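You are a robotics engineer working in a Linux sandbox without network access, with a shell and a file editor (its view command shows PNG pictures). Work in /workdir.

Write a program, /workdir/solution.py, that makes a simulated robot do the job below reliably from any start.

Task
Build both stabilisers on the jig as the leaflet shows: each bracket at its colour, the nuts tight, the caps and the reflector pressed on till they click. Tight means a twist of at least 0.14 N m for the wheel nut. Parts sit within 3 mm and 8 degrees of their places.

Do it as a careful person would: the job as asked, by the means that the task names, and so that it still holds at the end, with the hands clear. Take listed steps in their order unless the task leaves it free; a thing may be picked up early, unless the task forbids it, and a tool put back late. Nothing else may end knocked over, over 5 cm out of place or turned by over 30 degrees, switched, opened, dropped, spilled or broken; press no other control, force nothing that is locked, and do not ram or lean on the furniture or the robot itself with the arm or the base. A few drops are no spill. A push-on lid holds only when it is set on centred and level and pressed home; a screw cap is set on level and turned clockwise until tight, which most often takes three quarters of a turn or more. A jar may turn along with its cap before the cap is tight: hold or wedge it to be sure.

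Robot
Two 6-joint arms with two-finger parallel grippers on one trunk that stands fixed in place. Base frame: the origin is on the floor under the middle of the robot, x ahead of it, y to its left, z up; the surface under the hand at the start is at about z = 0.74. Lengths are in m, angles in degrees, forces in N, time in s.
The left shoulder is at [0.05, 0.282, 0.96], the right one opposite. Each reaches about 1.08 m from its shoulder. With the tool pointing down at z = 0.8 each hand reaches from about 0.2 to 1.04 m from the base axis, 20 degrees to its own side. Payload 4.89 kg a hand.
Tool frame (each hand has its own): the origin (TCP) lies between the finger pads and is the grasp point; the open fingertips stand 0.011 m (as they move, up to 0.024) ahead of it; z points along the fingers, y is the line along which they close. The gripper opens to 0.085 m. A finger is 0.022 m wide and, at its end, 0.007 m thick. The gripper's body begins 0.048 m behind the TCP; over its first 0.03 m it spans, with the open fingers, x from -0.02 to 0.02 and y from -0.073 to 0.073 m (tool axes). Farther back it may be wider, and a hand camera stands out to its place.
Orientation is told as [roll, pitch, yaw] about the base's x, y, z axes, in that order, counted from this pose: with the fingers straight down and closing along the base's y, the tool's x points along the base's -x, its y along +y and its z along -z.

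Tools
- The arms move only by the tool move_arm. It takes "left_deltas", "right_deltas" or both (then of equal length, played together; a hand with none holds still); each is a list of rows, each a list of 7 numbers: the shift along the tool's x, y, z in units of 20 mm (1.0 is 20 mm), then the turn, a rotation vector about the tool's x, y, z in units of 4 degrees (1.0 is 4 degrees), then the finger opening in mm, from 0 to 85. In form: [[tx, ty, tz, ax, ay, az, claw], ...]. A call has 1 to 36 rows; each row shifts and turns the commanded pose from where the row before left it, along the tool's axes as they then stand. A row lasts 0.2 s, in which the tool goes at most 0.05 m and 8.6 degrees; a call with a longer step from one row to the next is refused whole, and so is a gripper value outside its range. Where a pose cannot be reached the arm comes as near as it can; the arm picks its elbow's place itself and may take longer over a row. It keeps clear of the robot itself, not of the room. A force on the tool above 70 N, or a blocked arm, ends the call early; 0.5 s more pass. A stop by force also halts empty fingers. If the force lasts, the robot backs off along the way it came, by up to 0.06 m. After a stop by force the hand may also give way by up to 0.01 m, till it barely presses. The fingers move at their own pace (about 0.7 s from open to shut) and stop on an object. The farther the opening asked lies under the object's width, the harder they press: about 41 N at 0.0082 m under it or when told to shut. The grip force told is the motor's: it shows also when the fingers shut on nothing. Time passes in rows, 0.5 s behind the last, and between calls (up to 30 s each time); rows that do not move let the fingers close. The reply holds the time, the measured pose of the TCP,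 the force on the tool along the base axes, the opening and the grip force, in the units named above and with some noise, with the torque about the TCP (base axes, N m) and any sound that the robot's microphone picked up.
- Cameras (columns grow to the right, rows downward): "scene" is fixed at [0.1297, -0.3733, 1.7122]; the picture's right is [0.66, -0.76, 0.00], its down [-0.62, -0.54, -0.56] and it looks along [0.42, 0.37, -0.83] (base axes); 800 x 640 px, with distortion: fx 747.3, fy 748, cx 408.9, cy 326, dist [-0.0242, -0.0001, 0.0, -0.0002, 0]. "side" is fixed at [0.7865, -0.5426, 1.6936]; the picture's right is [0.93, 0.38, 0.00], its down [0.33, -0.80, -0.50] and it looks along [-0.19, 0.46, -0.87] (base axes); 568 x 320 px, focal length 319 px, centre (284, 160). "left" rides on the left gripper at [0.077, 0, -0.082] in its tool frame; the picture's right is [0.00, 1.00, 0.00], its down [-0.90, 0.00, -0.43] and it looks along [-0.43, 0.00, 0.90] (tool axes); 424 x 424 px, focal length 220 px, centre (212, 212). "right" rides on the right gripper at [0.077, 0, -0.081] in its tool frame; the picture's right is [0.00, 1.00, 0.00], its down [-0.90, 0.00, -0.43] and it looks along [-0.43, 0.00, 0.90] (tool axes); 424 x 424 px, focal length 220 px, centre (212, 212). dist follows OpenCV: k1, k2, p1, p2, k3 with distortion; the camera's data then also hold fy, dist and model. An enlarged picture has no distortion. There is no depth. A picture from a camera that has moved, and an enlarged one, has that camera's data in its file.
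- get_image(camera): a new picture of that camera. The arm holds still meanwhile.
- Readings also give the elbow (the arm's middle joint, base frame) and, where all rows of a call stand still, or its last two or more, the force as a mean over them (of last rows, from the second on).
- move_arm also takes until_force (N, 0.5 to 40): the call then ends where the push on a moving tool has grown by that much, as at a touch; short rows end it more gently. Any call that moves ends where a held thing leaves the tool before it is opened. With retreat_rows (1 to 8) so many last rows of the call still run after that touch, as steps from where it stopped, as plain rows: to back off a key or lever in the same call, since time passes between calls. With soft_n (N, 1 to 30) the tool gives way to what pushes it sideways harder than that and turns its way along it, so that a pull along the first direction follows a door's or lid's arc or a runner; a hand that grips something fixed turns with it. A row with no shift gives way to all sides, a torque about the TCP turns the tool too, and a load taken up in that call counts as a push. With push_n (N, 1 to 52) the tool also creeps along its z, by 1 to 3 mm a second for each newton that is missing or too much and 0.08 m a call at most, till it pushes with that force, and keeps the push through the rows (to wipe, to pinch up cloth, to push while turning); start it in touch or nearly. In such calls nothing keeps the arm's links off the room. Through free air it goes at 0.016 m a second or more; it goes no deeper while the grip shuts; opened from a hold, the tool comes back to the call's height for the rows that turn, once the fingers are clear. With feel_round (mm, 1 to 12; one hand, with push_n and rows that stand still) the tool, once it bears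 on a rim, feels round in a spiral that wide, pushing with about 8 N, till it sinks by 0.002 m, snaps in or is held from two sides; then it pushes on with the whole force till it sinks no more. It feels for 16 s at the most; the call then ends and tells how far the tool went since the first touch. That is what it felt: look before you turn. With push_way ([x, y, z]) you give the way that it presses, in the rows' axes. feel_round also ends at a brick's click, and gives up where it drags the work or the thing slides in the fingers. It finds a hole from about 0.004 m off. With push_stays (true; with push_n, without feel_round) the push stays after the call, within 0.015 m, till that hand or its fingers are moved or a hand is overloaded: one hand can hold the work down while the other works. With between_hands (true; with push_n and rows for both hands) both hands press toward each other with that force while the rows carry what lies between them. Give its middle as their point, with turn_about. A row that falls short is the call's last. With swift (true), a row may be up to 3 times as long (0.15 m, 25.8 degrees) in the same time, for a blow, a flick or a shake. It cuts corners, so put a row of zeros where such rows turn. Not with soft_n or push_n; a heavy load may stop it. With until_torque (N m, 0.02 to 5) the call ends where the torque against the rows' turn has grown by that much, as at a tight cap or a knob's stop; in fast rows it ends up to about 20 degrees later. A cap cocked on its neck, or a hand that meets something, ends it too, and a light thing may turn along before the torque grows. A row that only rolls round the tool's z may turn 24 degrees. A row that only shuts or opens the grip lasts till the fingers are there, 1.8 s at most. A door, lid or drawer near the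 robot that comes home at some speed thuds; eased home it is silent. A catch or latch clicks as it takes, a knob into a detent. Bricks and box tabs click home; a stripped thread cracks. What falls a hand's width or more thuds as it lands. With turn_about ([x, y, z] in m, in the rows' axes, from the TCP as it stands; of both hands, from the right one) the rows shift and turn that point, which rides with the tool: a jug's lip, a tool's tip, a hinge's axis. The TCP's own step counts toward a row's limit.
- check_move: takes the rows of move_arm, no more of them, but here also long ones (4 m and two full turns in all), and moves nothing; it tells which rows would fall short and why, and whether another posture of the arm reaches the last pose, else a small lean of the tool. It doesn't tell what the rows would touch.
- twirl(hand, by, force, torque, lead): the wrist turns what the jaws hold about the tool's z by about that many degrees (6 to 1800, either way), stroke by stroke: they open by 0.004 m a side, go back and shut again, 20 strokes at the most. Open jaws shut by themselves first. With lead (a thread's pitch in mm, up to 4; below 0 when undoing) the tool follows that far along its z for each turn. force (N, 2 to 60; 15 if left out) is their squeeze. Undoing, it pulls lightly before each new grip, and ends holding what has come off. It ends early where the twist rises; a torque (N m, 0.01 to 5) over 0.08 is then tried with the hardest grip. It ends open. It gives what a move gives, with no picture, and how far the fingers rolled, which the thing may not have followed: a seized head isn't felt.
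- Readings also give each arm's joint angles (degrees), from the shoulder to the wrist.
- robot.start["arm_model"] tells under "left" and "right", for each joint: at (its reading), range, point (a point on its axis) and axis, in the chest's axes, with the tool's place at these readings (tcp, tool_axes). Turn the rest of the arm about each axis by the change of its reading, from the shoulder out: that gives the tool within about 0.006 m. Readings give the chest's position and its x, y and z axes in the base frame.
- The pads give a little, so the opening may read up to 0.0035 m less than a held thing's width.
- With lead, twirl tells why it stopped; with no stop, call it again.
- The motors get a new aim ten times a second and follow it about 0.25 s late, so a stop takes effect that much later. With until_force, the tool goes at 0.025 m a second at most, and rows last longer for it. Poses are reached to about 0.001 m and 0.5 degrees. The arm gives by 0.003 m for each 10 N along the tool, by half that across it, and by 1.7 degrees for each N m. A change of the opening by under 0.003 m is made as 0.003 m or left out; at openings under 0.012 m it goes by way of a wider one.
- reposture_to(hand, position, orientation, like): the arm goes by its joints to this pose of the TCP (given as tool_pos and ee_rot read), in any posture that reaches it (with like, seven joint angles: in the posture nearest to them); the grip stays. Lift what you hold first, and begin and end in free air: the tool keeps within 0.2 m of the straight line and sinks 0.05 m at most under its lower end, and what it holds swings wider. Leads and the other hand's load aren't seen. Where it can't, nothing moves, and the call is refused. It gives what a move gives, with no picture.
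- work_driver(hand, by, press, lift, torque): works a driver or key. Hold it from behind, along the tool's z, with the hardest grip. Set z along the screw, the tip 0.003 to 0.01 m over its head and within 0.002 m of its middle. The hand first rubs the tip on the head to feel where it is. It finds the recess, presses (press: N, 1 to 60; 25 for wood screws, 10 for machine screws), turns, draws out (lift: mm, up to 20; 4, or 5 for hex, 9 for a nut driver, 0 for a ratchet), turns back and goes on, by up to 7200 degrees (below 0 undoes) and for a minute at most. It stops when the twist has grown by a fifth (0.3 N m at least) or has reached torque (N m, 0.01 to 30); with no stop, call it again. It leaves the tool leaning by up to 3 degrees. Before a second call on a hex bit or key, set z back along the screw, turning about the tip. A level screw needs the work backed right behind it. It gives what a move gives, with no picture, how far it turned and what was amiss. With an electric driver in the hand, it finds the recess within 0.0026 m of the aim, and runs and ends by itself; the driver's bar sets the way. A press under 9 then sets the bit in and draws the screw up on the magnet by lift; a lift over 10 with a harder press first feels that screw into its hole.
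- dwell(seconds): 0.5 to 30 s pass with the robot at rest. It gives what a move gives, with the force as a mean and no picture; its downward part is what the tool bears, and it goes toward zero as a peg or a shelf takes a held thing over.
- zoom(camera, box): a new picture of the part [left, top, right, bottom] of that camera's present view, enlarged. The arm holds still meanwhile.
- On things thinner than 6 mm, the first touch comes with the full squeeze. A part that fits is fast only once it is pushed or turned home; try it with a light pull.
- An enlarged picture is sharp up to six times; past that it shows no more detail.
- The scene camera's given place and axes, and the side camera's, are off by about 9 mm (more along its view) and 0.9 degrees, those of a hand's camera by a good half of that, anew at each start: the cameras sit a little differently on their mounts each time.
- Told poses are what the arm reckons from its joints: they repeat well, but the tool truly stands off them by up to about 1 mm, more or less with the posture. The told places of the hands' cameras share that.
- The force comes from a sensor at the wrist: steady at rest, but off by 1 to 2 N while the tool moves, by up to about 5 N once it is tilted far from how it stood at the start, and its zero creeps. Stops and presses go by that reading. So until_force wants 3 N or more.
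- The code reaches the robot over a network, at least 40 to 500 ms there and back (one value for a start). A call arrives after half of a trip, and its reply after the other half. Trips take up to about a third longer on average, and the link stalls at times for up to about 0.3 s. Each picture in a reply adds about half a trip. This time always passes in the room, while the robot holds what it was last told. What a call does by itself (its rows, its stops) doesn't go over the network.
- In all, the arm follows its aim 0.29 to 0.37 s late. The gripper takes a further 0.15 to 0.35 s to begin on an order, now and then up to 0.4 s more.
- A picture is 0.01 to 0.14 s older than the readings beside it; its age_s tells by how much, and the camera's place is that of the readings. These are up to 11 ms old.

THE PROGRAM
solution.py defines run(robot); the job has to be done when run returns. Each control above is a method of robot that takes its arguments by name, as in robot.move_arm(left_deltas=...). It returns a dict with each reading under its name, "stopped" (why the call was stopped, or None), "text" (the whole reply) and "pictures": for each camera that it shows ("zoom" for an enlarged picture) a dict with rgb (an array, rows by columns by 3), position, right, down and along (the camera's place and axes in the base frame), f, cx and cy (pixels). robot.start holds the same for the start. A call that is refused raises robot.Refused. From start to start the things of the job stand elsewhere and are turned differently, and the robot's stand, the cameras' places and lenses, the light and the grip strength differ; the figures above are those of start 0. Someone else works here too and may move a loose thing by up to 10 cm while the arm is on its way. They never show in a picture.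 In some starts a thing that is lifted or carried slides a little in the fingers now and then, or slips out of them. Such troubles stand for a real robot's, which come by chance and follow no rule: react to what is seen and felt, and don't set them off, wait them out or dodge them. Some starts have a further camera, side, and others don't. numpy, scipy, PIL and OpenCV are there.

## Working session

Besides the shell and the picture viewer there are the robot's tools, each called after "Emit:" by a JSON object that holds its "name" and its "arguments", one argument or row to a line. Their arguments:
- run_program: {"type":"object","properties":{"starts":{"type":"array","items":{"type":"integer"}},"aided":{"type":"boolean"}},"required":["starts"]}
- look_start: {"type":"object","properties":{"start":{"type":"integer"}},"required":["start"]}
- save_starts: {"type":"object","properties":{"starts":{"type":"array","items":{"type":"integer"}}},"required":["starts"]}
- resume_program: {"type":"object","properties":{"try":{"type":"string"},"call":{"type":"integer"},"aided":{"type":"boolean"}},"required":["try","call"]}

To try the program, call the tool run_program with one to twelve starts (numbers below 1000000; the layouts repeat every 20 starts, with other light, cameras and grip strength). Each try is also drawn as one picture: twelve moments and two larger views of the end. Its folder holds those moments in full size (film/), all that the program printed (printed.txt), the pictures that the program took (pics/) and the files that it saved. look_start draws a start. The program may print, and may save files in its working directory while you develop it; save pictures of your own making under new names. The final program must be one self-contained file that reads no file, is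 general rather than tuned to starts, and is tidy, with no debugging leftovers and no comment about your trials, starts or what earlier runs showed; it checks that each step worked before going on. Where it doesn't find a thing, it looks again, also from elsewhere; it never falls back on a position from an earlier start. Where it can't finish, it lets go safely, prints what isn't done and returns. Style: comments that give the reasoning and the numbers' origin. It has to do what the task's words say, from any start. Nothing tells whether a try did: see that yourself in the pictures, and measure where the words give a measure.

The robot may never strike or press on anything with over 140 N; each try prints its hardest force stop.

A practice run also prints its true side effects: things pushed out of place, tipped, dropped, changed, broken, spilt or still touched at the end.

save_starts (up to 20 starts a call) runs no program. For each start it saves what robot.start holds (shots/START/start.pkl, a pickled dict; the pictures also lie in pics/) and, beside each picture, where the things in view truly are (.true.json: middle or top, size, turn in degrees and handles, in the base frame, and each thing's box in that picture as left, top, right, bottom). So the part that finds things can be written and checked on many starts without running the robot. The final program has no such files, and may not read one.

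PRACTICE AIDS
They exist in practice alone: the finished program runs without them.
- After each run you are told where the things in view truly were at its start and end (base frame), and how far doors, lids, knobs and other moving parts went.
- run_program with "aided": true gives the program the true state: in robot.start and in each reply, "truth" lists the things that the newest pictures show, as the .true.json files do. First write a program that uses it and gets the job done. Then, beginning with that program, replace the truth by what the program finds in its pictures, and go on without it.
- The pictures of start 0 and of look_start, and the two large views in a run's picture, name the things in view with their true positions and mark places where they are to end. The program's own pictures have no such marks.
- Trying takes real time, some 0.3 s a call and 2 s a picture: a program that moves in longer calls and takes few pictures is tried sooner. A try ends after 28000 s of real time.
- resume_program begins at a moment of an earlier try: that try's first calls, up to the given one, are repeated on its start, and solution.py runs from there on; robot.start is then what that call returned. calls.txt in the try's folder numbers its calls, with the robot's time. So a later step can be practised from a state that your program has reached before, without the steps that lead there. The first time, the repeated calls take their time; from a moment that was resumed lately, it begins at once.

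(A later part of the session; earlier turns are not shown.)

```bash
cd /workdir && wc -l src/*.py && cat build.py && cat exp/wrap.py
```

```text
    17 src/a_head.py
   286 src/b_geom.py
   190 src/c_shapes.py
   158 src/d_vision.py
   287 src/e_find.py
   279 src/f_arm.py
   195 src/g_plan.py
   184 src/h_hands.py
    84 src/i_look.py
   315 src/j_job.py
  1995 total
#!/usr/bin/env python3
"""build.py [extra files...]: concatenates src/*.py (+ extras) into solution.py"""
import glob,sys
text=''.join(open(f).read() for f in sorted(glob.glob('/workdir/src/*.py')))
for f in sys.argv[1:]: text+='\n\n'+open(f).read()
compile(text,'solution.py','exec')
open('/workdir/solution.py','w').write(text.rstrip('\n')+'\n')
print(len(text.split('\n')),'lines')
# ---- development wrapper (never part of the final program)
import pickle,time,os,traceback,glob,json
np.set_printoptions(precision=2,suppress=True,linewidth=220)
_LOG=open('log.txt','w'); _S={'calls':0,'clock':0,'t0':time.time(),'depth':0,'pic':0}
def log(*a): print('%4d %6.1f'%(_S['calls'],_S['clock']),' '*_S['depth'],*a,file=_LOG,flush=True)
class _Robot:
    def __init__(s,r,start=None): s._r=r; s.start=start or r.start; s.Refused=r.Refused
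    def __getattr__(s,n):
        f=getattr(s._r,n)
        def call(**k):
            r=f(**k); _S['calls']+=1; _S['clock']=r.get('clock',_S['clock'])
            extra=[l for l in r['text'].split('\n') if l and not l.startswith(('left','right','chest','clock'))] if n!='zoom' else []
            opts={a:b for a,b in k.items() if not a.endswith('deltas')}
            if n!='zoom' and (r.get('stopped') or extra or n!='move_arm' or 'push_n' in k):
                h=k.get('hand') or ('left' if 'left_deltas' in k else 'right')
                log('  >',n,opts,'|',(r.get('stopped') or '')[:14]+(r.get('stopped') or '').split(':',1)[-1][:34],[l for l in extra if not l.startswith('stopped in row') or 'as much as was asked' not in l],1000*np.array(r.get(h+'_tool_pos',0)),'F',r.get(h+'_wrist_force'),'M',r.get(h+'_moment'),r.get(h+'_grip_width'),r.get(h+'_joint angles',[0])[-1])
            return r
        return call
def _d(b): return '%s %s ax%s s%.2f'%(b.kind,b.T[:3,3],rotvec(aligning(Z,b.axis))[:2],b.score)+(' yaw %.1f'%heading(b.T[:3,0]) if b.kind in SYMMETRY or b.kind in('jig','nut') else '')
def _hook(cls,name,before=None,after=None):
    if not hasattr(cls,name): return
    f=getattr(cls,name)
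    def g(s,*a,**k):
        c=before(s,*a,**k) if before else None
        r=f(s,*a,**k)
        if after: after(s,r,c,*a,**k)
        return r
    setattr(cls,name,g)
def _B(b):
    if b is None: return None
    sh=[k for k,v in SHAPES.items() if v is b.shape]
    return (b.kind,b.T,b.score,sh[0] if sh else (b.shape.middle,b.shape.extent))
def _U(t):
    if t is None: return None
    b=Body(t[0],t[1],SHAPES[t[3]] if isinstance(t[3],str) else Shape([Box(*np.array([t[3][0]-t[3][1]/2,t[3][0]+t[3][1]/2]).T)])); b.score=t[2]; return b
_G=('fixed','loose','lost','clutter')
def _state(job):
    b=job.bench
    return dict(start=job.robot.start,calls=_S['calls'],jig=_B(b.jig),**{g:[_B(x) for x in getattr(b,g)] for g in _G},built={s:[_B(x) for x in l] for s,l in b.built.items()},
        arms={s:dict({k:v for k,v in vars(a).items() if k not in('robot','lens','reply','part')},part=_B(a.part)) for s,a in job.arms.items()},
        extra={k:v for k,v in vars(job).items() if k not in('robot','bench','arms')},bextra={k:v for k,v in vars(b).items() if k not in('jig','built')+_G})
def _save(job,tag):
    st=_state(job)
    if not os.path.exists('start.pkl'): pickle.dump(st['start'],open('start.pkl','wb'))
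    st.pop('start'); pickle.dump(st,open('cp_%d.pkl'%_S['calls'],'wb')); log('== %s  [cp %d] cpu %.0f real %.0f'%(tag,_S['calls'],time.process_time(),time.time()-_S['t0']))
def _load(robot,folder,calls):
    st=pickle.load(open('%s/cp_%d.pkl'%(folder,calls),'rb')); job=Job(_Robot(robot,pickle.load(open(folder+'/start.pkl','rb')))); _S['calls']=calls
    b=job.bench; b.jig=_U(st['jig']); b.built={s:[_U(x) for x in l] for s,l in st['built'].items()}
    for g in _G: setattr(b,g,[_U(x) for x in st[g]])
    for s,a in job.arms.items(): vars(a).update(st['arms'][s]); a.part=_U(a.part)
    vars(job).update(st['extra']); vars(b).update(st['bextra'])
    return job
_hook(Job,'next_move',lambda s:_save(s,'move: %s %d'%s.to_do()[0][:2]+' lost %s'%[b.kind for b in s.bench.lost]*bool(s.bench.lost)))
_hook(Job,'put_on',lambda s,arm,step:_save(s,'put on %s'%arm.name))
_hook(Job,'screw_on',lambda s,*a:_save(s,'screw'))
_hook(Job,'press_home',lambda s,*a:_save(s,'press'))
_hook(Job,'put_aside',lambda s,p:log('put aside',_d(p)))
_hook(Job,'set_down',lambda s,a:log('set down',a.part.kind))
_hook(Job,'take_stock',None,lambda s,r,c,v:log('stock: short',r,'weak',[_d(b) for b in s.bench.loose if b.score<.45]))
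_hook(Job,'find_again',lambda s:log('find again',_d(s.bench.lost[-1])),lambda s,r,c:log('found',_d(s.bench.loose[-1])))
_hook(Job,'measure',lambda s,b,*a,**k:b.T.copy(),lambda s,r,c,b,*a,**k:log('measure',_d(b),'moved',b.T[:3,3]-c[:3,3],'' if r else 'FAILED'))
_hook(Job,'measure_in_hand',None,lambda s,r,c,a:log('in hand',a.in_hand[:3,3],'lean',rotvec(aligning(-Z,a.in_hand[:3,2]))[:2],'s%.2f moved %.2f w %.1f'%(a.part.score,r,a.opening)))
_hook(Job,'grasp',lambda s,p,pl:log('pick',p.kind,pl.arm.name,'cost %.2f open %.0f'%(pl.cost,pl.opening),pl.hold.T[:3,3],'tilt %.0f'%angle(pl.hold.T[:3,2],-Z),'posture',np.array(pl.arm.posture(pl.hold.T))))
_hook(Job,'lower',None,lambda s,r,c,a,*x:log('lowered: short %.2f'%r,'F',a.force,'at',a.T[:3,3],'posture',np.array(a.posture(a.T))))
_hook(Arm,'settle',lambda s,T,*a:T[:3,3]-s.T[:3,3],lambda s,r,c,T,*a:log('settle',c,'->',T[:3,3]-s.T[:3,3]))
VERBOSE=os.path.exists('/workdir/tmp/verbose')
if VERBOSE: _hook(Arm,'play',lambda s,poses,*a,**k:poses[-1][:3,3]-s.aim[:3,3],lambda s,r,c,poses,*a,**k:log('    play',s.name,len(poses),'by',c,'T-goal',s.T[:3,3]-poses[-1][:3,3],'T-aim',s.T[:3,3]-s.aim[:3,3],'sd',np.sqrt(np.diag(s.doubt)),'F',s.force,k))
_ti=Trouble.__init__
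def _tinit(s,*a): _ti(s,*a); log('!! TROUBLE',*a)
Trouble.__init__=_tinit
def run(robot):
    try:
        if 'arm_model' in robot.start and 'pictures' in robot.start and robot.start['clock']==0:
            job=Job(_Robot(robot))
        else:
            job=_load(robot,*json.load(open('/workdir/tmp/resume.json')))
            if 'resumed' in globals(): resumed(job)
        job.work(); job.withdraw(); _save(job,'end, to do %d'%len(job.to_do())); print('TO DO',len(job.to_do()))
    except BaseException:
        log(traceback.format_exc()); print('CRASH')
```

```bash
cd /workdir && cat src/a_head.py src/b_geom.py src/c_shapes.py
```

```text
"""Build both stabilisers on the jig, in the order of the leaflet.

Every thing on the bench has a model of a few boxes and tubes.  The same model serves to measure
its pose (its edges are fitted to enlarged hand-camera pictures), to tell what it hides, and to keep
the gripper clear of it.  Each step looks, grips, measures the part in the fingers, sets it on by
feel, and looks again to check.  Lengths are in mm, angles in degrees, poses are 4 x 4 matrices in
the base frame.
"""
import functools
import itertools
from collections import namedtuple

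import cv2
import numpy as np
from scipy.optimize import least_squares
from scipy.spatial.transform import Rotation


# ------------------------------------------------------------------------------------ geometry

X, Y, Z = np.eye(3)


def vec(*values):
    return np.array(values, float)


def unit(v):
    return v / np.maximum(np.linalg.norm(v, axis=-1, keepdims=True), 1e-12)


def rot(axis, degrees=1.0):
    """Rotation by the vector axis * degrees."""
    return Rotation.from_rotvec(np.asarray(axis, float) * degrees, degrees=True).as_matrix()


def rotvec(R):
    return Rotation.from_matrix(R).as_rotvec(degrees=True)


def pose(p=(0, 0, 0), R=np.eye(3)):
    T = np.eye(4)
    T[:3, :3], T[:3, 3] = R, p
    return T


def flat_pose(x, y, z, yaw=0.0):
    return pose((x, y, z), rot(Z, yaw))


def inv(T):
    return pose(-T[:3, :3].T @ T[:3, 3], T[:3, :3].T)


def apply(T, points):
    return np.asarray(points, float) @ T[:3, :3].T + T[:3, 3]


def shifted(T, by):
    return pose(T[:3, 3] + by, T[:3, :3])


def turned(T, R, about):
    """T turned by R (base axes) about a point."""
    return pose(about + R @ (T[:3, 3] - about), R @ T[:3, :3])


def angle(a, b):
    return np.degrees(np.arccos(np.clip(unit(a) @ unit(b), -1, 1)))


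def aligning(a, b):
    """The least rotation that takes direction a to direction b."""
    axis = np.cross(a, b)
    if np.linalg.norm(axis) < 1e-9:
        axis = np.cross(a, X if abs(a[0]) < 0.9 else Y)
    return rot(unit(axis), angle(a, b))


def heading(v):
    return np.degrees(np.arctan2(v[1], v[0]))


def way(degrees):
    return vec(np.cos(np.radians(degrees)), np.sin(np.radians(degrees)), 0)


def wrap(degrees, period=360.0):
    return (degrees + period / 2) % period - period / 2


def apart(a, b):
    """Distance seen from above."""
    return np.linalg.norm(np.asarray(a)[..., :2] - np.asarray(b)[..., :2], axis=-1)


def slab(origin, ray, low, high):
    """Ray parameters between which one coordinate lies in low..high."""
    ray = np.where(np.abs(ray) < 1e-9, 1e-9, ray)
    a, b = (low - origin) / ray, (high - origin) / ray
    return np.minimum(a, b), np.maximum(a, b)


def centres(count):
    """The middles of so many equal parts of -1..1."""
    return (2 * np.arange(count) + 1) / count - 1


SKIN = 0.25  # solids are thinned by this much as screens, so that they don't hide their own edges


class Box:
    def __init__(self, x, y, z, frame=np.eye(4), colour=None):
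        low, high = np.sort(np.array([x, y, z], float), axis=1).T
        self.frame, self.half, self.colour = frame @ pose((low + high) / 2), (high - low) / 2, colour
        self.back = inv(self.frame)

    def distance(self, points):
        d = np.abs(apply(self.back, points)) - self.half
        return np.linalg.norm(np.maximum(d, 0), axis=-1) + np.minimum(d.max(axis=-1), 0)

    def hides(self, points, eye, skin):
        p = apply(self.back, points)
        near, far = slab(p, apply(self.back, eye) - p, skin - self.half, self.half - skin)
        return np.maximum(near.max(axis=1), 0) < np.minimum(far.min(axis=1), 1)

    def corners(self):
        return apply(self.frame, np.array(list(itertools.product((-1, 1), repeat=3))) * self.half)

    def wires(self):
        c = self.corners()
        return [line(c[i], c[i | bit]) for bit in (1, 2, 4) for i in range(8) if not i & bit]

    def skin_points(self, step):
        axes = [np.linspace(-h, h, int(np.ceil(2 * h / step)) + 1) for h in self.half]
        grid = np.stack(np.meshgrid(*axes), axis=-1).reshape(-1, 3)
        return apply(self.frame, grid[(np.abs(grid) > self.half - 1e-6).any(axis=1)])

    def patches(self, step):
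        """Rows of middle, and normal times area, that tile the surface."""
        counts, rows = np.maximum(np.round(2 * self.half / step), 1), []
        for face, sign in itertools.product(range(3), (1, -1)):
            axes = [[sign * h] if i == face else h * centres(n) for i, (h, n) in enumerate(zip(self.half, counts))]
            grid = apply(self.frame, np.stack(np.meshgrid(*axes), axis=-1).reshape(-1, 3))
            area = 4 * np.prod(np.delete(self.half, face)) / len(grid)
            rows.append(np.hstack([grid, np.tile(sign * area * self.frame[:3, face], (len(grid), 1))]))
        return np.vstack(rows)


class Tube:
    """A hollow or (bore 0) solid cylinder along z; sizes are radii."""

    def __init__(self, bore, radius, z0, z1, at=(0, 0), colour=None):
        self.bore, self.radius, self.z0, self.z1, self.at, self.colour = bore, radius, z0, z1, vec(*at, 0), colour

    def distance(self, points):
        p = points - self.at
        r = np.hypot(p[..., 0], p[..., 1])
        dr = np.maximum(r - self.radius, self.bore - r) if self.bore else r - self.radius
        dz = np.maximum(p[..., 2] - self.z1, self.z0 - p[..., 2])
        return np.hypot(np.maximum(dr, 0), np.maximum(dz, 0)) + np.minimum(np.maximum(dr, dz), 0)

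    def hides(self, points, eye, skin):
        p, ray = points - self.at, eye - points
        a, b = (ray[:, :2] ** 2).sum(axis=1) + 1e-9, (p[:, :2] * ray[:, :2]).sum(axis=1)

        def within(radius):
            root = np.sqrt(np.maximum(b * b - a * ((p[:, :2] ** 2).sum(axis=1) - radius ** 2), 0))
            return (-b - root) / a, (-b + root) / a

        (t0, t1), (s0, s1) = within(self.radius - skin), slab(p[:, 2], ray[:, 2], self.z0 + skin, self.z1 - skin)
        t0, t1 = np.maximum(np.maximum(t0, s0), 0), np.minimum(np.minimum(t1, s1), 1)
        if not self.bore:
            return t0 < t1
        h0, h1 = within(self.bore + skin)
        return (t0 < t1) & ((t0 < h0) | (t1 > h1))

    def corners(self):
        r = self.radius
        return self.at + np.array(list(itertools.product((-r, r), (-r, r), (self.z0, self.z1))))

    def skin_points(self, step):
        heights = np.linspace(self.z0, self.z1, int(np.ceil((self.z1 - self.z0) / step)) + 1)
        count = max(8, int(2 * np.pi * self.radius / step))
        rings = [circle(self.radius, z, self.at[:2], count) for z in heights]
        return np.vstack(rings + [circle(self.bore + 0.5, z, self.at[:2], 8) for z in (self.z0, self.z1)])[:, :3]

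    def patches(self, step):
        """As for a box.  A deep bore counts as filled, since one sees its wall."""
        length, rows = self.z1 - self.z0, []
        bore = self.bore if length < 2 * self.bore else 0

        def ring(radius, z, width, normal):
            points = circle(radius, z, count=max(5, round(2 * np.pi * radius / step)))[:, :3]
            normals = unit(points * (1, 1, 0)) if normal is None else np.tile(normal, (len(points), 1))
            rows.append(np.hstack([points + self.at, normals * 2 * np.pi * radius * width / len(points)]))

        count = max(1, round(length / step))
        for z in self.z0 + length * (1 + centres(count)) / 2:
            ring(self.radius, z, length / count, None)
        count = max(1, round((self.radius - bore) / step))
        for radius in bore + (self.radius - bore) * (1 + centres(count)) / 2:
            ring(radius, self.z0, (self.radius - bore) / count, -Z)
            ring(radius, self.z1, (self.radius - bore) / count, Z)
        return np.vstack(rows)


def line(a, b, step=2.0):
    """Samples of an edge: rows of point and tangent."""
    a, b = np.asarray(a, float), np.asarray(b, float)
    count = max(2, round(np.linalg.norm(b - a) / step))
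    points = a + np.outer((np.arange(count) + 0.5) / count, b - a)
    return np.hstack([points, np.tile(unit(b - a), (count, 1))])


def outline(corners, step=2.0):
    return np.vstack([line(a, b, step) for a, b in zip(corners, np.roll(corners, -1, axis=0))])


def rectangle(x, y, z, step=2.0):
    return outline([(x[0], y[0], z), (x[1], y[0], z), (x[1], y[1], z), (x[0], y[1], z)], step)


def circle(radius, z, at=(0, 0), count=40, arc=(0, 360)):
    t = np.radians(arc[0] + (np.arange(count) + 0.5) / count * (arc[1] - arc[0]))
    c, s = np.cos(t), np.sin(t)
    return np.column_stack([at[0] + radius * c, at[1] + radius * s, z + 0 * t, -s, c, 0 * t])


class Shape:
    """Solids, sharp edges, barrels (radius, z0, z1) whose outline depends on the viewpoint, and a
    backdrop: solids that stand for what is seen right beside it."""

    def __init__(self, solids, edges=(), barrels=(), backdrop=()):
        self.solids, self.barrels, self.backdrop = solids, barrels, backdrop
        self.edges = np.vstack([np.zeros((0, 6)), *edges])
        corners = np.vstack([s.corners() for s in solids])
        self.middle = (corners.min(axis=0) + corners.max(axis=0)) / 2
        self.extent = np.ptp(corners, axis=0)
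        self.radius = np.linalg.norm(self.extent) / 2

    def skin(self):
        return np.vstack([s.skin_points(np.clip(self.radius / 8, 3, 6)) for s in self.solids])

    def paint(self):
        """Some 400 patches on the coloured faces, and their colours."""
        painted = [s for s in (*self.solids, *self.backdrop) if s.colour]
        step = np.sqrt(sum(np.linalg.norm(s.patches(50)[:, 3:], axis=1).sum() for s in painted) / 400)
        patches, colours = [], []
        for solid in painted:
            rows = solid.patches(step)
            outside = rows[:, :3] + 0.1 * unit(rows[:, 3:])
            patches.append(rows[np.min([s.distance(outside) for s in self.solids], axis=0) > 0])
            colours += [solid.colour] * len(patches[-1])
        return np.vstack(patches), colours

    def edges_from(self, eye):
        edges, reach = [self.edges], np.hypot(eye[0], eye[1])
        for radius, z0, z1 in self.barrels:
            if reach > radius:
                for side in (-1, 1):
                    foot = radius * way(heading(eye) + side * np.degrees(np.arccos(radius / reach)))
                    edges.append(line(foot + z0 * Z, foot + z1 * Z, 1.5))
        return np.vstack(edges)


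class Body:
    """A shape at a pose."""

    def __init__(self, kind, T, shape=None):
        self.kind, self.T, self.shape = kind, T, shape or SHAPES[kind]
        self.score = 0.0

    @property
    def middle(self):
        return apply(self.T, self.shape.middle)

    @property
    def axis(self):
        return self.T[:3, 2]

    def outline(self):
        """A few points around it, to frame a picture."""
        return apply(self.T, self.shape.skin[::7])

    def at(self, T):
        return Body(self.kind, T, self.shape)

    def distance(self, points):
        local = apply(inv(self.T), points)
        return np.min([s.distance(local) for s in self.shape.solids], axis=0)

    def hides(self, points, eye, skin=SKIN):
        rays, to_middle = unit(points - eye), self.middle - eye
        hidden = np.linalg.norm(np.cross(rays, to_middle), axis=1) < self.shape.radius + abs(skin)
        if hidden.any():
            back = inv(self.T)
            local, local_eye = apply(back, points[hidden]), apply(back, eye)
            hidden[hidden] = np.any([s.hides(local, local_eye, skin) for s in self.shape.solids], axis=0)
        return hidden


# ------------------------------------------------------------------------------------ the things on the bench
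# All sizes were measured in enlarged pictures from several sides.  A part's z axis points up when it
# is mounted, and its origin lies on that axis in its lowest face unless said otherwise.

TABLE = 740.0
BOLT_LENGTH, BOLT_HEAD, SHANK = 70.0, 6.4, 5.0
STATION_Y = 75.0  # the two pockets lie this far to either side of the jig's origin
BLOCK_TOP, POCKET_FLOOR = 55.0, 48.4  # over the table
PLATE, STEP_DOWN = 4.0, 40.0  # thickness of a bracket, and how much lower its foot lies
REFLECTOR_X = -110.0  # the small hole in the red bracket's foot


def ring_shape(bore, radius, height, colour):
    edges = [circle(r, z) for r in (bore, radius) for z in (0, height)]
    return Shape([Tube(bore, radius, 0, height, colour=colour)], edges, [(radius, 0.5, height - 0.5)] if height > 5 else [])


def hex_corners(z):
    return [17 / np.sqrt(3) * way(a) + z * Z for a in range(0, 360, 60)]


def hex_edges(z0, z1):
    return [outline(hex_corners(z0), 1.5), outline(hex_corners(z1), 1.5), *map(line, hex_corners(z0), hex_corners(z1))]


def bolt_shape():
    """Three crossed boxes make the head, with its corners on the x axis."""
    head = [Box((-4.9, 4.9), (-8.5, 8.5), (0, BOLT_HEAD), flat_pose(0, 0, 0, a)) for a in (0, 60, 120)]
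    tip = BOLT_LENGTH - 1.4  # the chamfer begins here
    solids = [*head, Tube(0, 8.5, 0, BOLT_HEAD, colour="dark"), Tube(0, 4.9, 0, tip, colour="dark"), Tube(0, 3.6, 0, BOLT_LENGTH)]
    return Shape(solids, [*hex_edges(0, BOLT_HEAD), circle(4.85, tip)], [(4.85, BOLT_HEAD + 1, tip - 1)])


def nut_shape():
    walls = [Box((-4.9, 4.9), (5.4, 8.5), (0, 10), flat_pose(0, 0, 0, a)) for a in range(0, 360, 60)]
    return Shape([Tube(5.4, 8.5, 0, 10, colour="light"), *walls], [*hex_edges(0, 10), *(circle(5.5, z, count=30) for z in (0, 10))])


def wheel_shape():
    solids = [Tube(7.8, 16, 0, 30, colour="light"), Tube(7.8, 20, 0, 22, colour="light"), Tube(20, 46, 8, 14),
              Tube(45.7, 51, 0, 21, colour="light"), Tube(51, 57, 0, 21, colour="dark"), Tube(51, 62.3, 4, 16.6, colour="dark")]
    edges = [circle(7.8, 30), circle(16, 30, count=60), circle(7.8, 0), circle(20, 0, count=60)]
    for face, tread in ((21, 16.6), (0, 4)):
        edges += [circle(51, face, count=120), circle(45.7, face, count=60), circle(62.2, tread, count=90)]
    return Shape(solids, edges, [(16, 23, 29)])


def cap_shape():
    solids = [Tube(16, 19.5, 0, 21, colour="pink"), Tube(0, 18, 20, 24.5, colour="pink"), Tube(0, 10, 24, 27, colour="pink")]
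    return Shape(solids, [circle(18.05, 24.5, count=60), circle(19.45, 0, count=60), circle(16.1, 0, count=60)], [(19.5, 1, 21)])


def reflector_shape():
    """Origin under the disc, where the stem begins."""
    return Shape([Tube(0, 15.9, 0, 4.8, colour="dark"), Tube(0, 14.9, 4, 8.9, colour="red"), Tube(0, 3.6, -7, 0, colour="dark")],
                 [circle(15.9, 0.2, count=50), circle(14.95, 5, count=50), circle(14.85, 8.9, count=50), circle(3.5, -6.9, count=12)],
                 [(16, 0.5, 4.5), (15, 5.5, 8.5), (3.6, -6, -1)])


SLOPE = pose((-90.6, 0, PLATE - STEP_DOWN), rot(Y, -45))  # on the bracket's upper face, x up the slope


def bracket_shape(colour):
    """Origin under the bolt hole; the foot lies towards -x."""
    top, foot, across, band = PLATE, PLATE - STEP_DOWN, (-13, 13), (10.2, 46.8)
    solids = [Box((-50.6, 16), across, (0, top), colour="light"), Box((-158, -90.6), across, (foot - PLATE, foot), colour="light")]
    solids += [Box(x, across, (-PLATE, 0), SLOPE, c) for x, c in (((0, band[0]), "light"), (band, colour), ((band[1], 56.6), "light"))]
    side = [(16, top), (-50.6, top), (-90.6, foot), (-158, foot)]
    under = [(16, 0), (-48.9, 0), (-88.9, foot - PLATE), (-158, foot - PLATE)]
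    edges = [outline([(x, 13, z) for x, z in face] + [(x, -13, z) for x, z in face[::-1]], 3) for face in (side, under)]
    for down in (0, PLATE):
        edges += [circle(5.55, top - down, count=30), circle(5, foot - down, (-147, 0), 12, (90, 270)),
                  circle(5, foot - down, (-136.2, 0), 12, (-90, 90))]
        edges += [line(apply(SLOPE, (x, -13, -down)), apply(SLOPE, (x, 13, -down)), 1.5) for x in band]
        edges += [circle(4, foot - down, (REFLECTOR_X, 0), 20)] if colour == "red" else []
    return Shape(solids, edges)


def surround(x, y, colour):
    """Strips of the table around a rectangle."""
    (x0, x1), (y0, y1) = sorted(x), sorted(y)
    strips = [((x0 - 16, x0), y), ((x1, x1 + 16), y), (x, (y0 - 16, y0)), (x, (y1, y1 + 16))]
    return [Box(*strip, (-1, 0), colour=colour) for strip in strips]


def stand_shape():
    """The wooden rest of a bracket; origin on the table under the bolt hole of a bracket that lies on it."""
    block = Box((-41, -7), (-9, 9), (8, 48), colour="pale")
    x, y = (-162, -2), (-20, 20)
    return Shape([Box(x, y, (0, 8), colour="pale"), block], [rectangle(x, y, 8, 3), *block.wires()], backdrop=surround(x, y, "table"))


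def jig_shape():
    """Origin on the table midway between the pockets, x away from the rails."""
    solids, edges = [Box((-165, 28), (-119, 119), (0, 8), colour="pale")], [rectangle((-165, 28), (-119, 119), 8, 6)]
    blue = functools.partial(Box, colour="blue")
    for side, label in ((1, "green"), (-1, "red")):
        y, top = side * STATION_Y, BLOCK_TOP
        width = (y - 21, y + 21)
        solids += [blue((-40, 22), width, (8, POCKET_FLOOR)), blue((-40, -10.6), width, (8, top)), blue((10.6, 22), width, (8, top)),
                   Box((-150, -110), (19 * side, 49 * side), (7, 8.1), colour=label)]
        edges += [rectangle((-40, 22), width, top), rectangle((-40, 22), width, 8), rectangle((-150, -110), (19 * side, 49 * side), 8)]
        edges += [line((x, y - 8.8, top), (x, y + 8.8, top), 1) for x in (-10.6, 10.6)]
        for s in (1, -1):
            solids += [Box((-10.6, 10.6), (y + 8.8 * s, y + 21 * s), (8, top - 1.5)),
                       blue((-10.6, 10.6), (y + 10.3 * s, y + 21 * s), (8, top)),
                       Box((-40, -20), (y + 13.5 * s, y + 21 * s), (top, top + 4)),
                       blue((-40, -20), (y + 15.6 * s, y + 21 * s), (top, top + 6))]
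            edges += [rectangle((-40, -20), (y + 15.6 * s, y + 21 * s), top + 6), line((-10, y + 10.3 * s, top), (10, y + 10.3 * s, top))]
            edges += [line((x, y + 21 * s, 8), (x, y + 21 * s, top)) for x in (-40, 22)]
        for x in (-151, -95.5):  # the rails under the bracket's foot
            solids.append(blue((x - 4, x + 4), (y - 18.5, y + 18.5), (8, 15)))
            edges.append(rectangle((x - 4, x + 4), (y - 18.5, y + 18.5), 13))
        solids += [Tube(0, 6, 8, 12, (x, 109 * side), "dark") for x in (-153, 16)]  # screw heads
    return Shape(solids, edges)


BOARD_PLACES = {"bolt": [(0, 0, 10)], "washer": [(100, 0, 18), (0, 52, 18)], "nut": [(50, 52, 18)]}


def board_shape(side):
    """Origin on the table under the bolt's socket; x runs outwards, and y is mirrored on the right."""
    x, y = (-23, 174), (-25 * side, 77 * side)
    pegs = [Tube(10.5, 14.5, 10, 16), Tube(0, 4, 10, 16, (50, 0)), Tube(0, 4, 10, 16, (150, 0))]
    for px, py, top in BOARD_PLACES["washer"] + BOARD_PLACES["nut"]:
        pegs += [Tube(0, 7.5, 10, top, (px, py * side)), Tube(0, 4, top, 24, (px, py * side))]
    if side < 0:
        pegs.append(Tube(4.2, 8.5, 10, 16, (150, -52)))  # a socket for the reflector's stem
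    edges = [circle(r, peg.z1, peg.at[:2], round(3 * r)) for peg in pegs for r in (peg.bore, peg.radius) if r]
    solids = [Box(x, y, (0, 10), colour="pale"), Tube(0, 10.5, 9, 10.1, colour="dark"), *pegs]
    return Shape(solids, [rectangle(x, y, 10, 3), *edges], backdrop=surround(x, y, "table"))


def leaflet_shape():
    """An A3 sheet that leans back from a foot plate; origin in the middle of its lower edge."""
    lean, width = pose(R=rot(Y, 27)), (-210, 210)
    solids = [Box((0, 4), width, (0, 60), lean, "light"), Box((0, 4), width, (60, 297), lean), Box((2, 190), width, (0, 3)),
              Box((100, 190), (-150, 150), (0, 160))]
    edges = [line((0, -210, 0.5), (0, 210, 0.5), 5), *(line((0, y, 0), apply(lean, (0, y, 80)), 3) for y in width)]
    return Shape(solids, edges, backdrop=surround((0, 190), width, "wood"))


SHAPES = {
    "bolt": bolt_shape(), "nut": nut_shape(), "wheel": wheel_shape(), "cap": cap_shape(), "reflector": reflector_shape(),
    "washer": ring_shape(5.9, 14, 2, "light"), "spacer": ring_shape(6, 9.9, 12, "dark"), "bush": ring_shape(5.4, 7.45, 31, "brass"),
    "green bracket": bracket_shape("green"), "red bracket": bracket_shape("red"), "stand": stand_shape(),
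    "jig": jig_shape(), "board": board_shape(1), "mirrored board": board_shape(-1), "leaflet": leaflet_shape(),
}


# ------------------------------------------------------------------------------------ the gripper

PAD_HALF, PAD_LENGTH, PAD_THICK = 11.0, 37.5, 7.7

# What the hand's camera sees of the wide open pads: the dark inner face's outline, and the light flank.
PAD_EDGES = np.vstack([line(vec(*a) * (1, s, 1), vec(*b) * (1, s, 1), step) for s in (1, -1) for a, b, step in [
    ((-11, 42.5, -24), (-11, 42.5, 4), 1), ((-5, 42.5, 11), (5, 42.5, 11), 0.5), ((11, 43.95, -24), (11, 43.95, 4), 1),
    ((11, 50.45, -24), (11, 50.45, 4), 1), ((11, 44.6, -26.4), (11, 49.6, -26.4), 0.3)]])
SHAPES["pads"] = Shape([Box((-9, 9), (45 * s, 48 * s), (-24, 8)) for s in (1, -1)], [PAD_EDGES])


def fingertip(opening):
    """How far the fingertips stand ahead of the TCP: the links are 57.5 long, 37 out and 44 ahead when open."""
    return 11 - 44 + np.sqrt(57.5 ** 2 - (37 - (85.4 - opening) / 2) ** 2)


def link(a, b, half_width, half_thick):
    """A box between two points (y, z) of the plane in which the fingers close."""
    a, b = vec(0, *a), vec(0, *b)
    return Box((-half_width, half_width), (-half_thick, half_thick), (-half_thick, np.linalg.norm(b - a) + half_thick),
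               pose(a, aligning(Z, b - a)))


@functools.lru_cache(None)
def gripper_shape(opening, whole=True):
    """Pads, their backing, the links and the palm; the whole also has the wrist, a plug and the camera."""
    tip, y = fingertip(opening), opening / 2
    swing = np.arctan2(37, 44) - np.arctan2(y - 5.7, tip + 33)
    knuckle = (30.6 + 31.8 * np.cos(swing - 0.13), -83.5 + 31.8 * np.sin(swing - 0.13))
    solids = [Box((-PAD_HALF, PAD_HALF), (s * y, s * (y + PAD_THICK)), (tip - PAD_LENGTH, tip)) for s in (1, -1)]
    solids += [Box((-7.5, 7.5), (s * (y + PAD_THICK), s * (y + 13)), (tip - PAD_LENGTH, tip - 6.5)) for s in (1, -1)]
    for s in (1, -1):
        solids += [link((s * (y + 7.5), tip - 44.5), (s * (y + 25.5), tip - 51), 13.5, 6.5),
                   link((s * (y + 7.5), tip - 44.5), (s * 13.2, -77.5), 19.5, 6),
                   link((s * (y + 25.5), tip - 51), (s * knuckle[0], knuckle[1]), 13.5, 6.5)]
    solids += [Box((-16, 16), (-30, 30), (-70, -48)), Box((-20, 20), (-40, 40), (-100, -62))]
    if whole:
        solids += [Tube(0, 39, -240, -95), Box((-56, -30), (-14, 14), (-128, -86)), Box((30, 100), (-14, 14), (-128, -82))]
    return Shape(solids)
```

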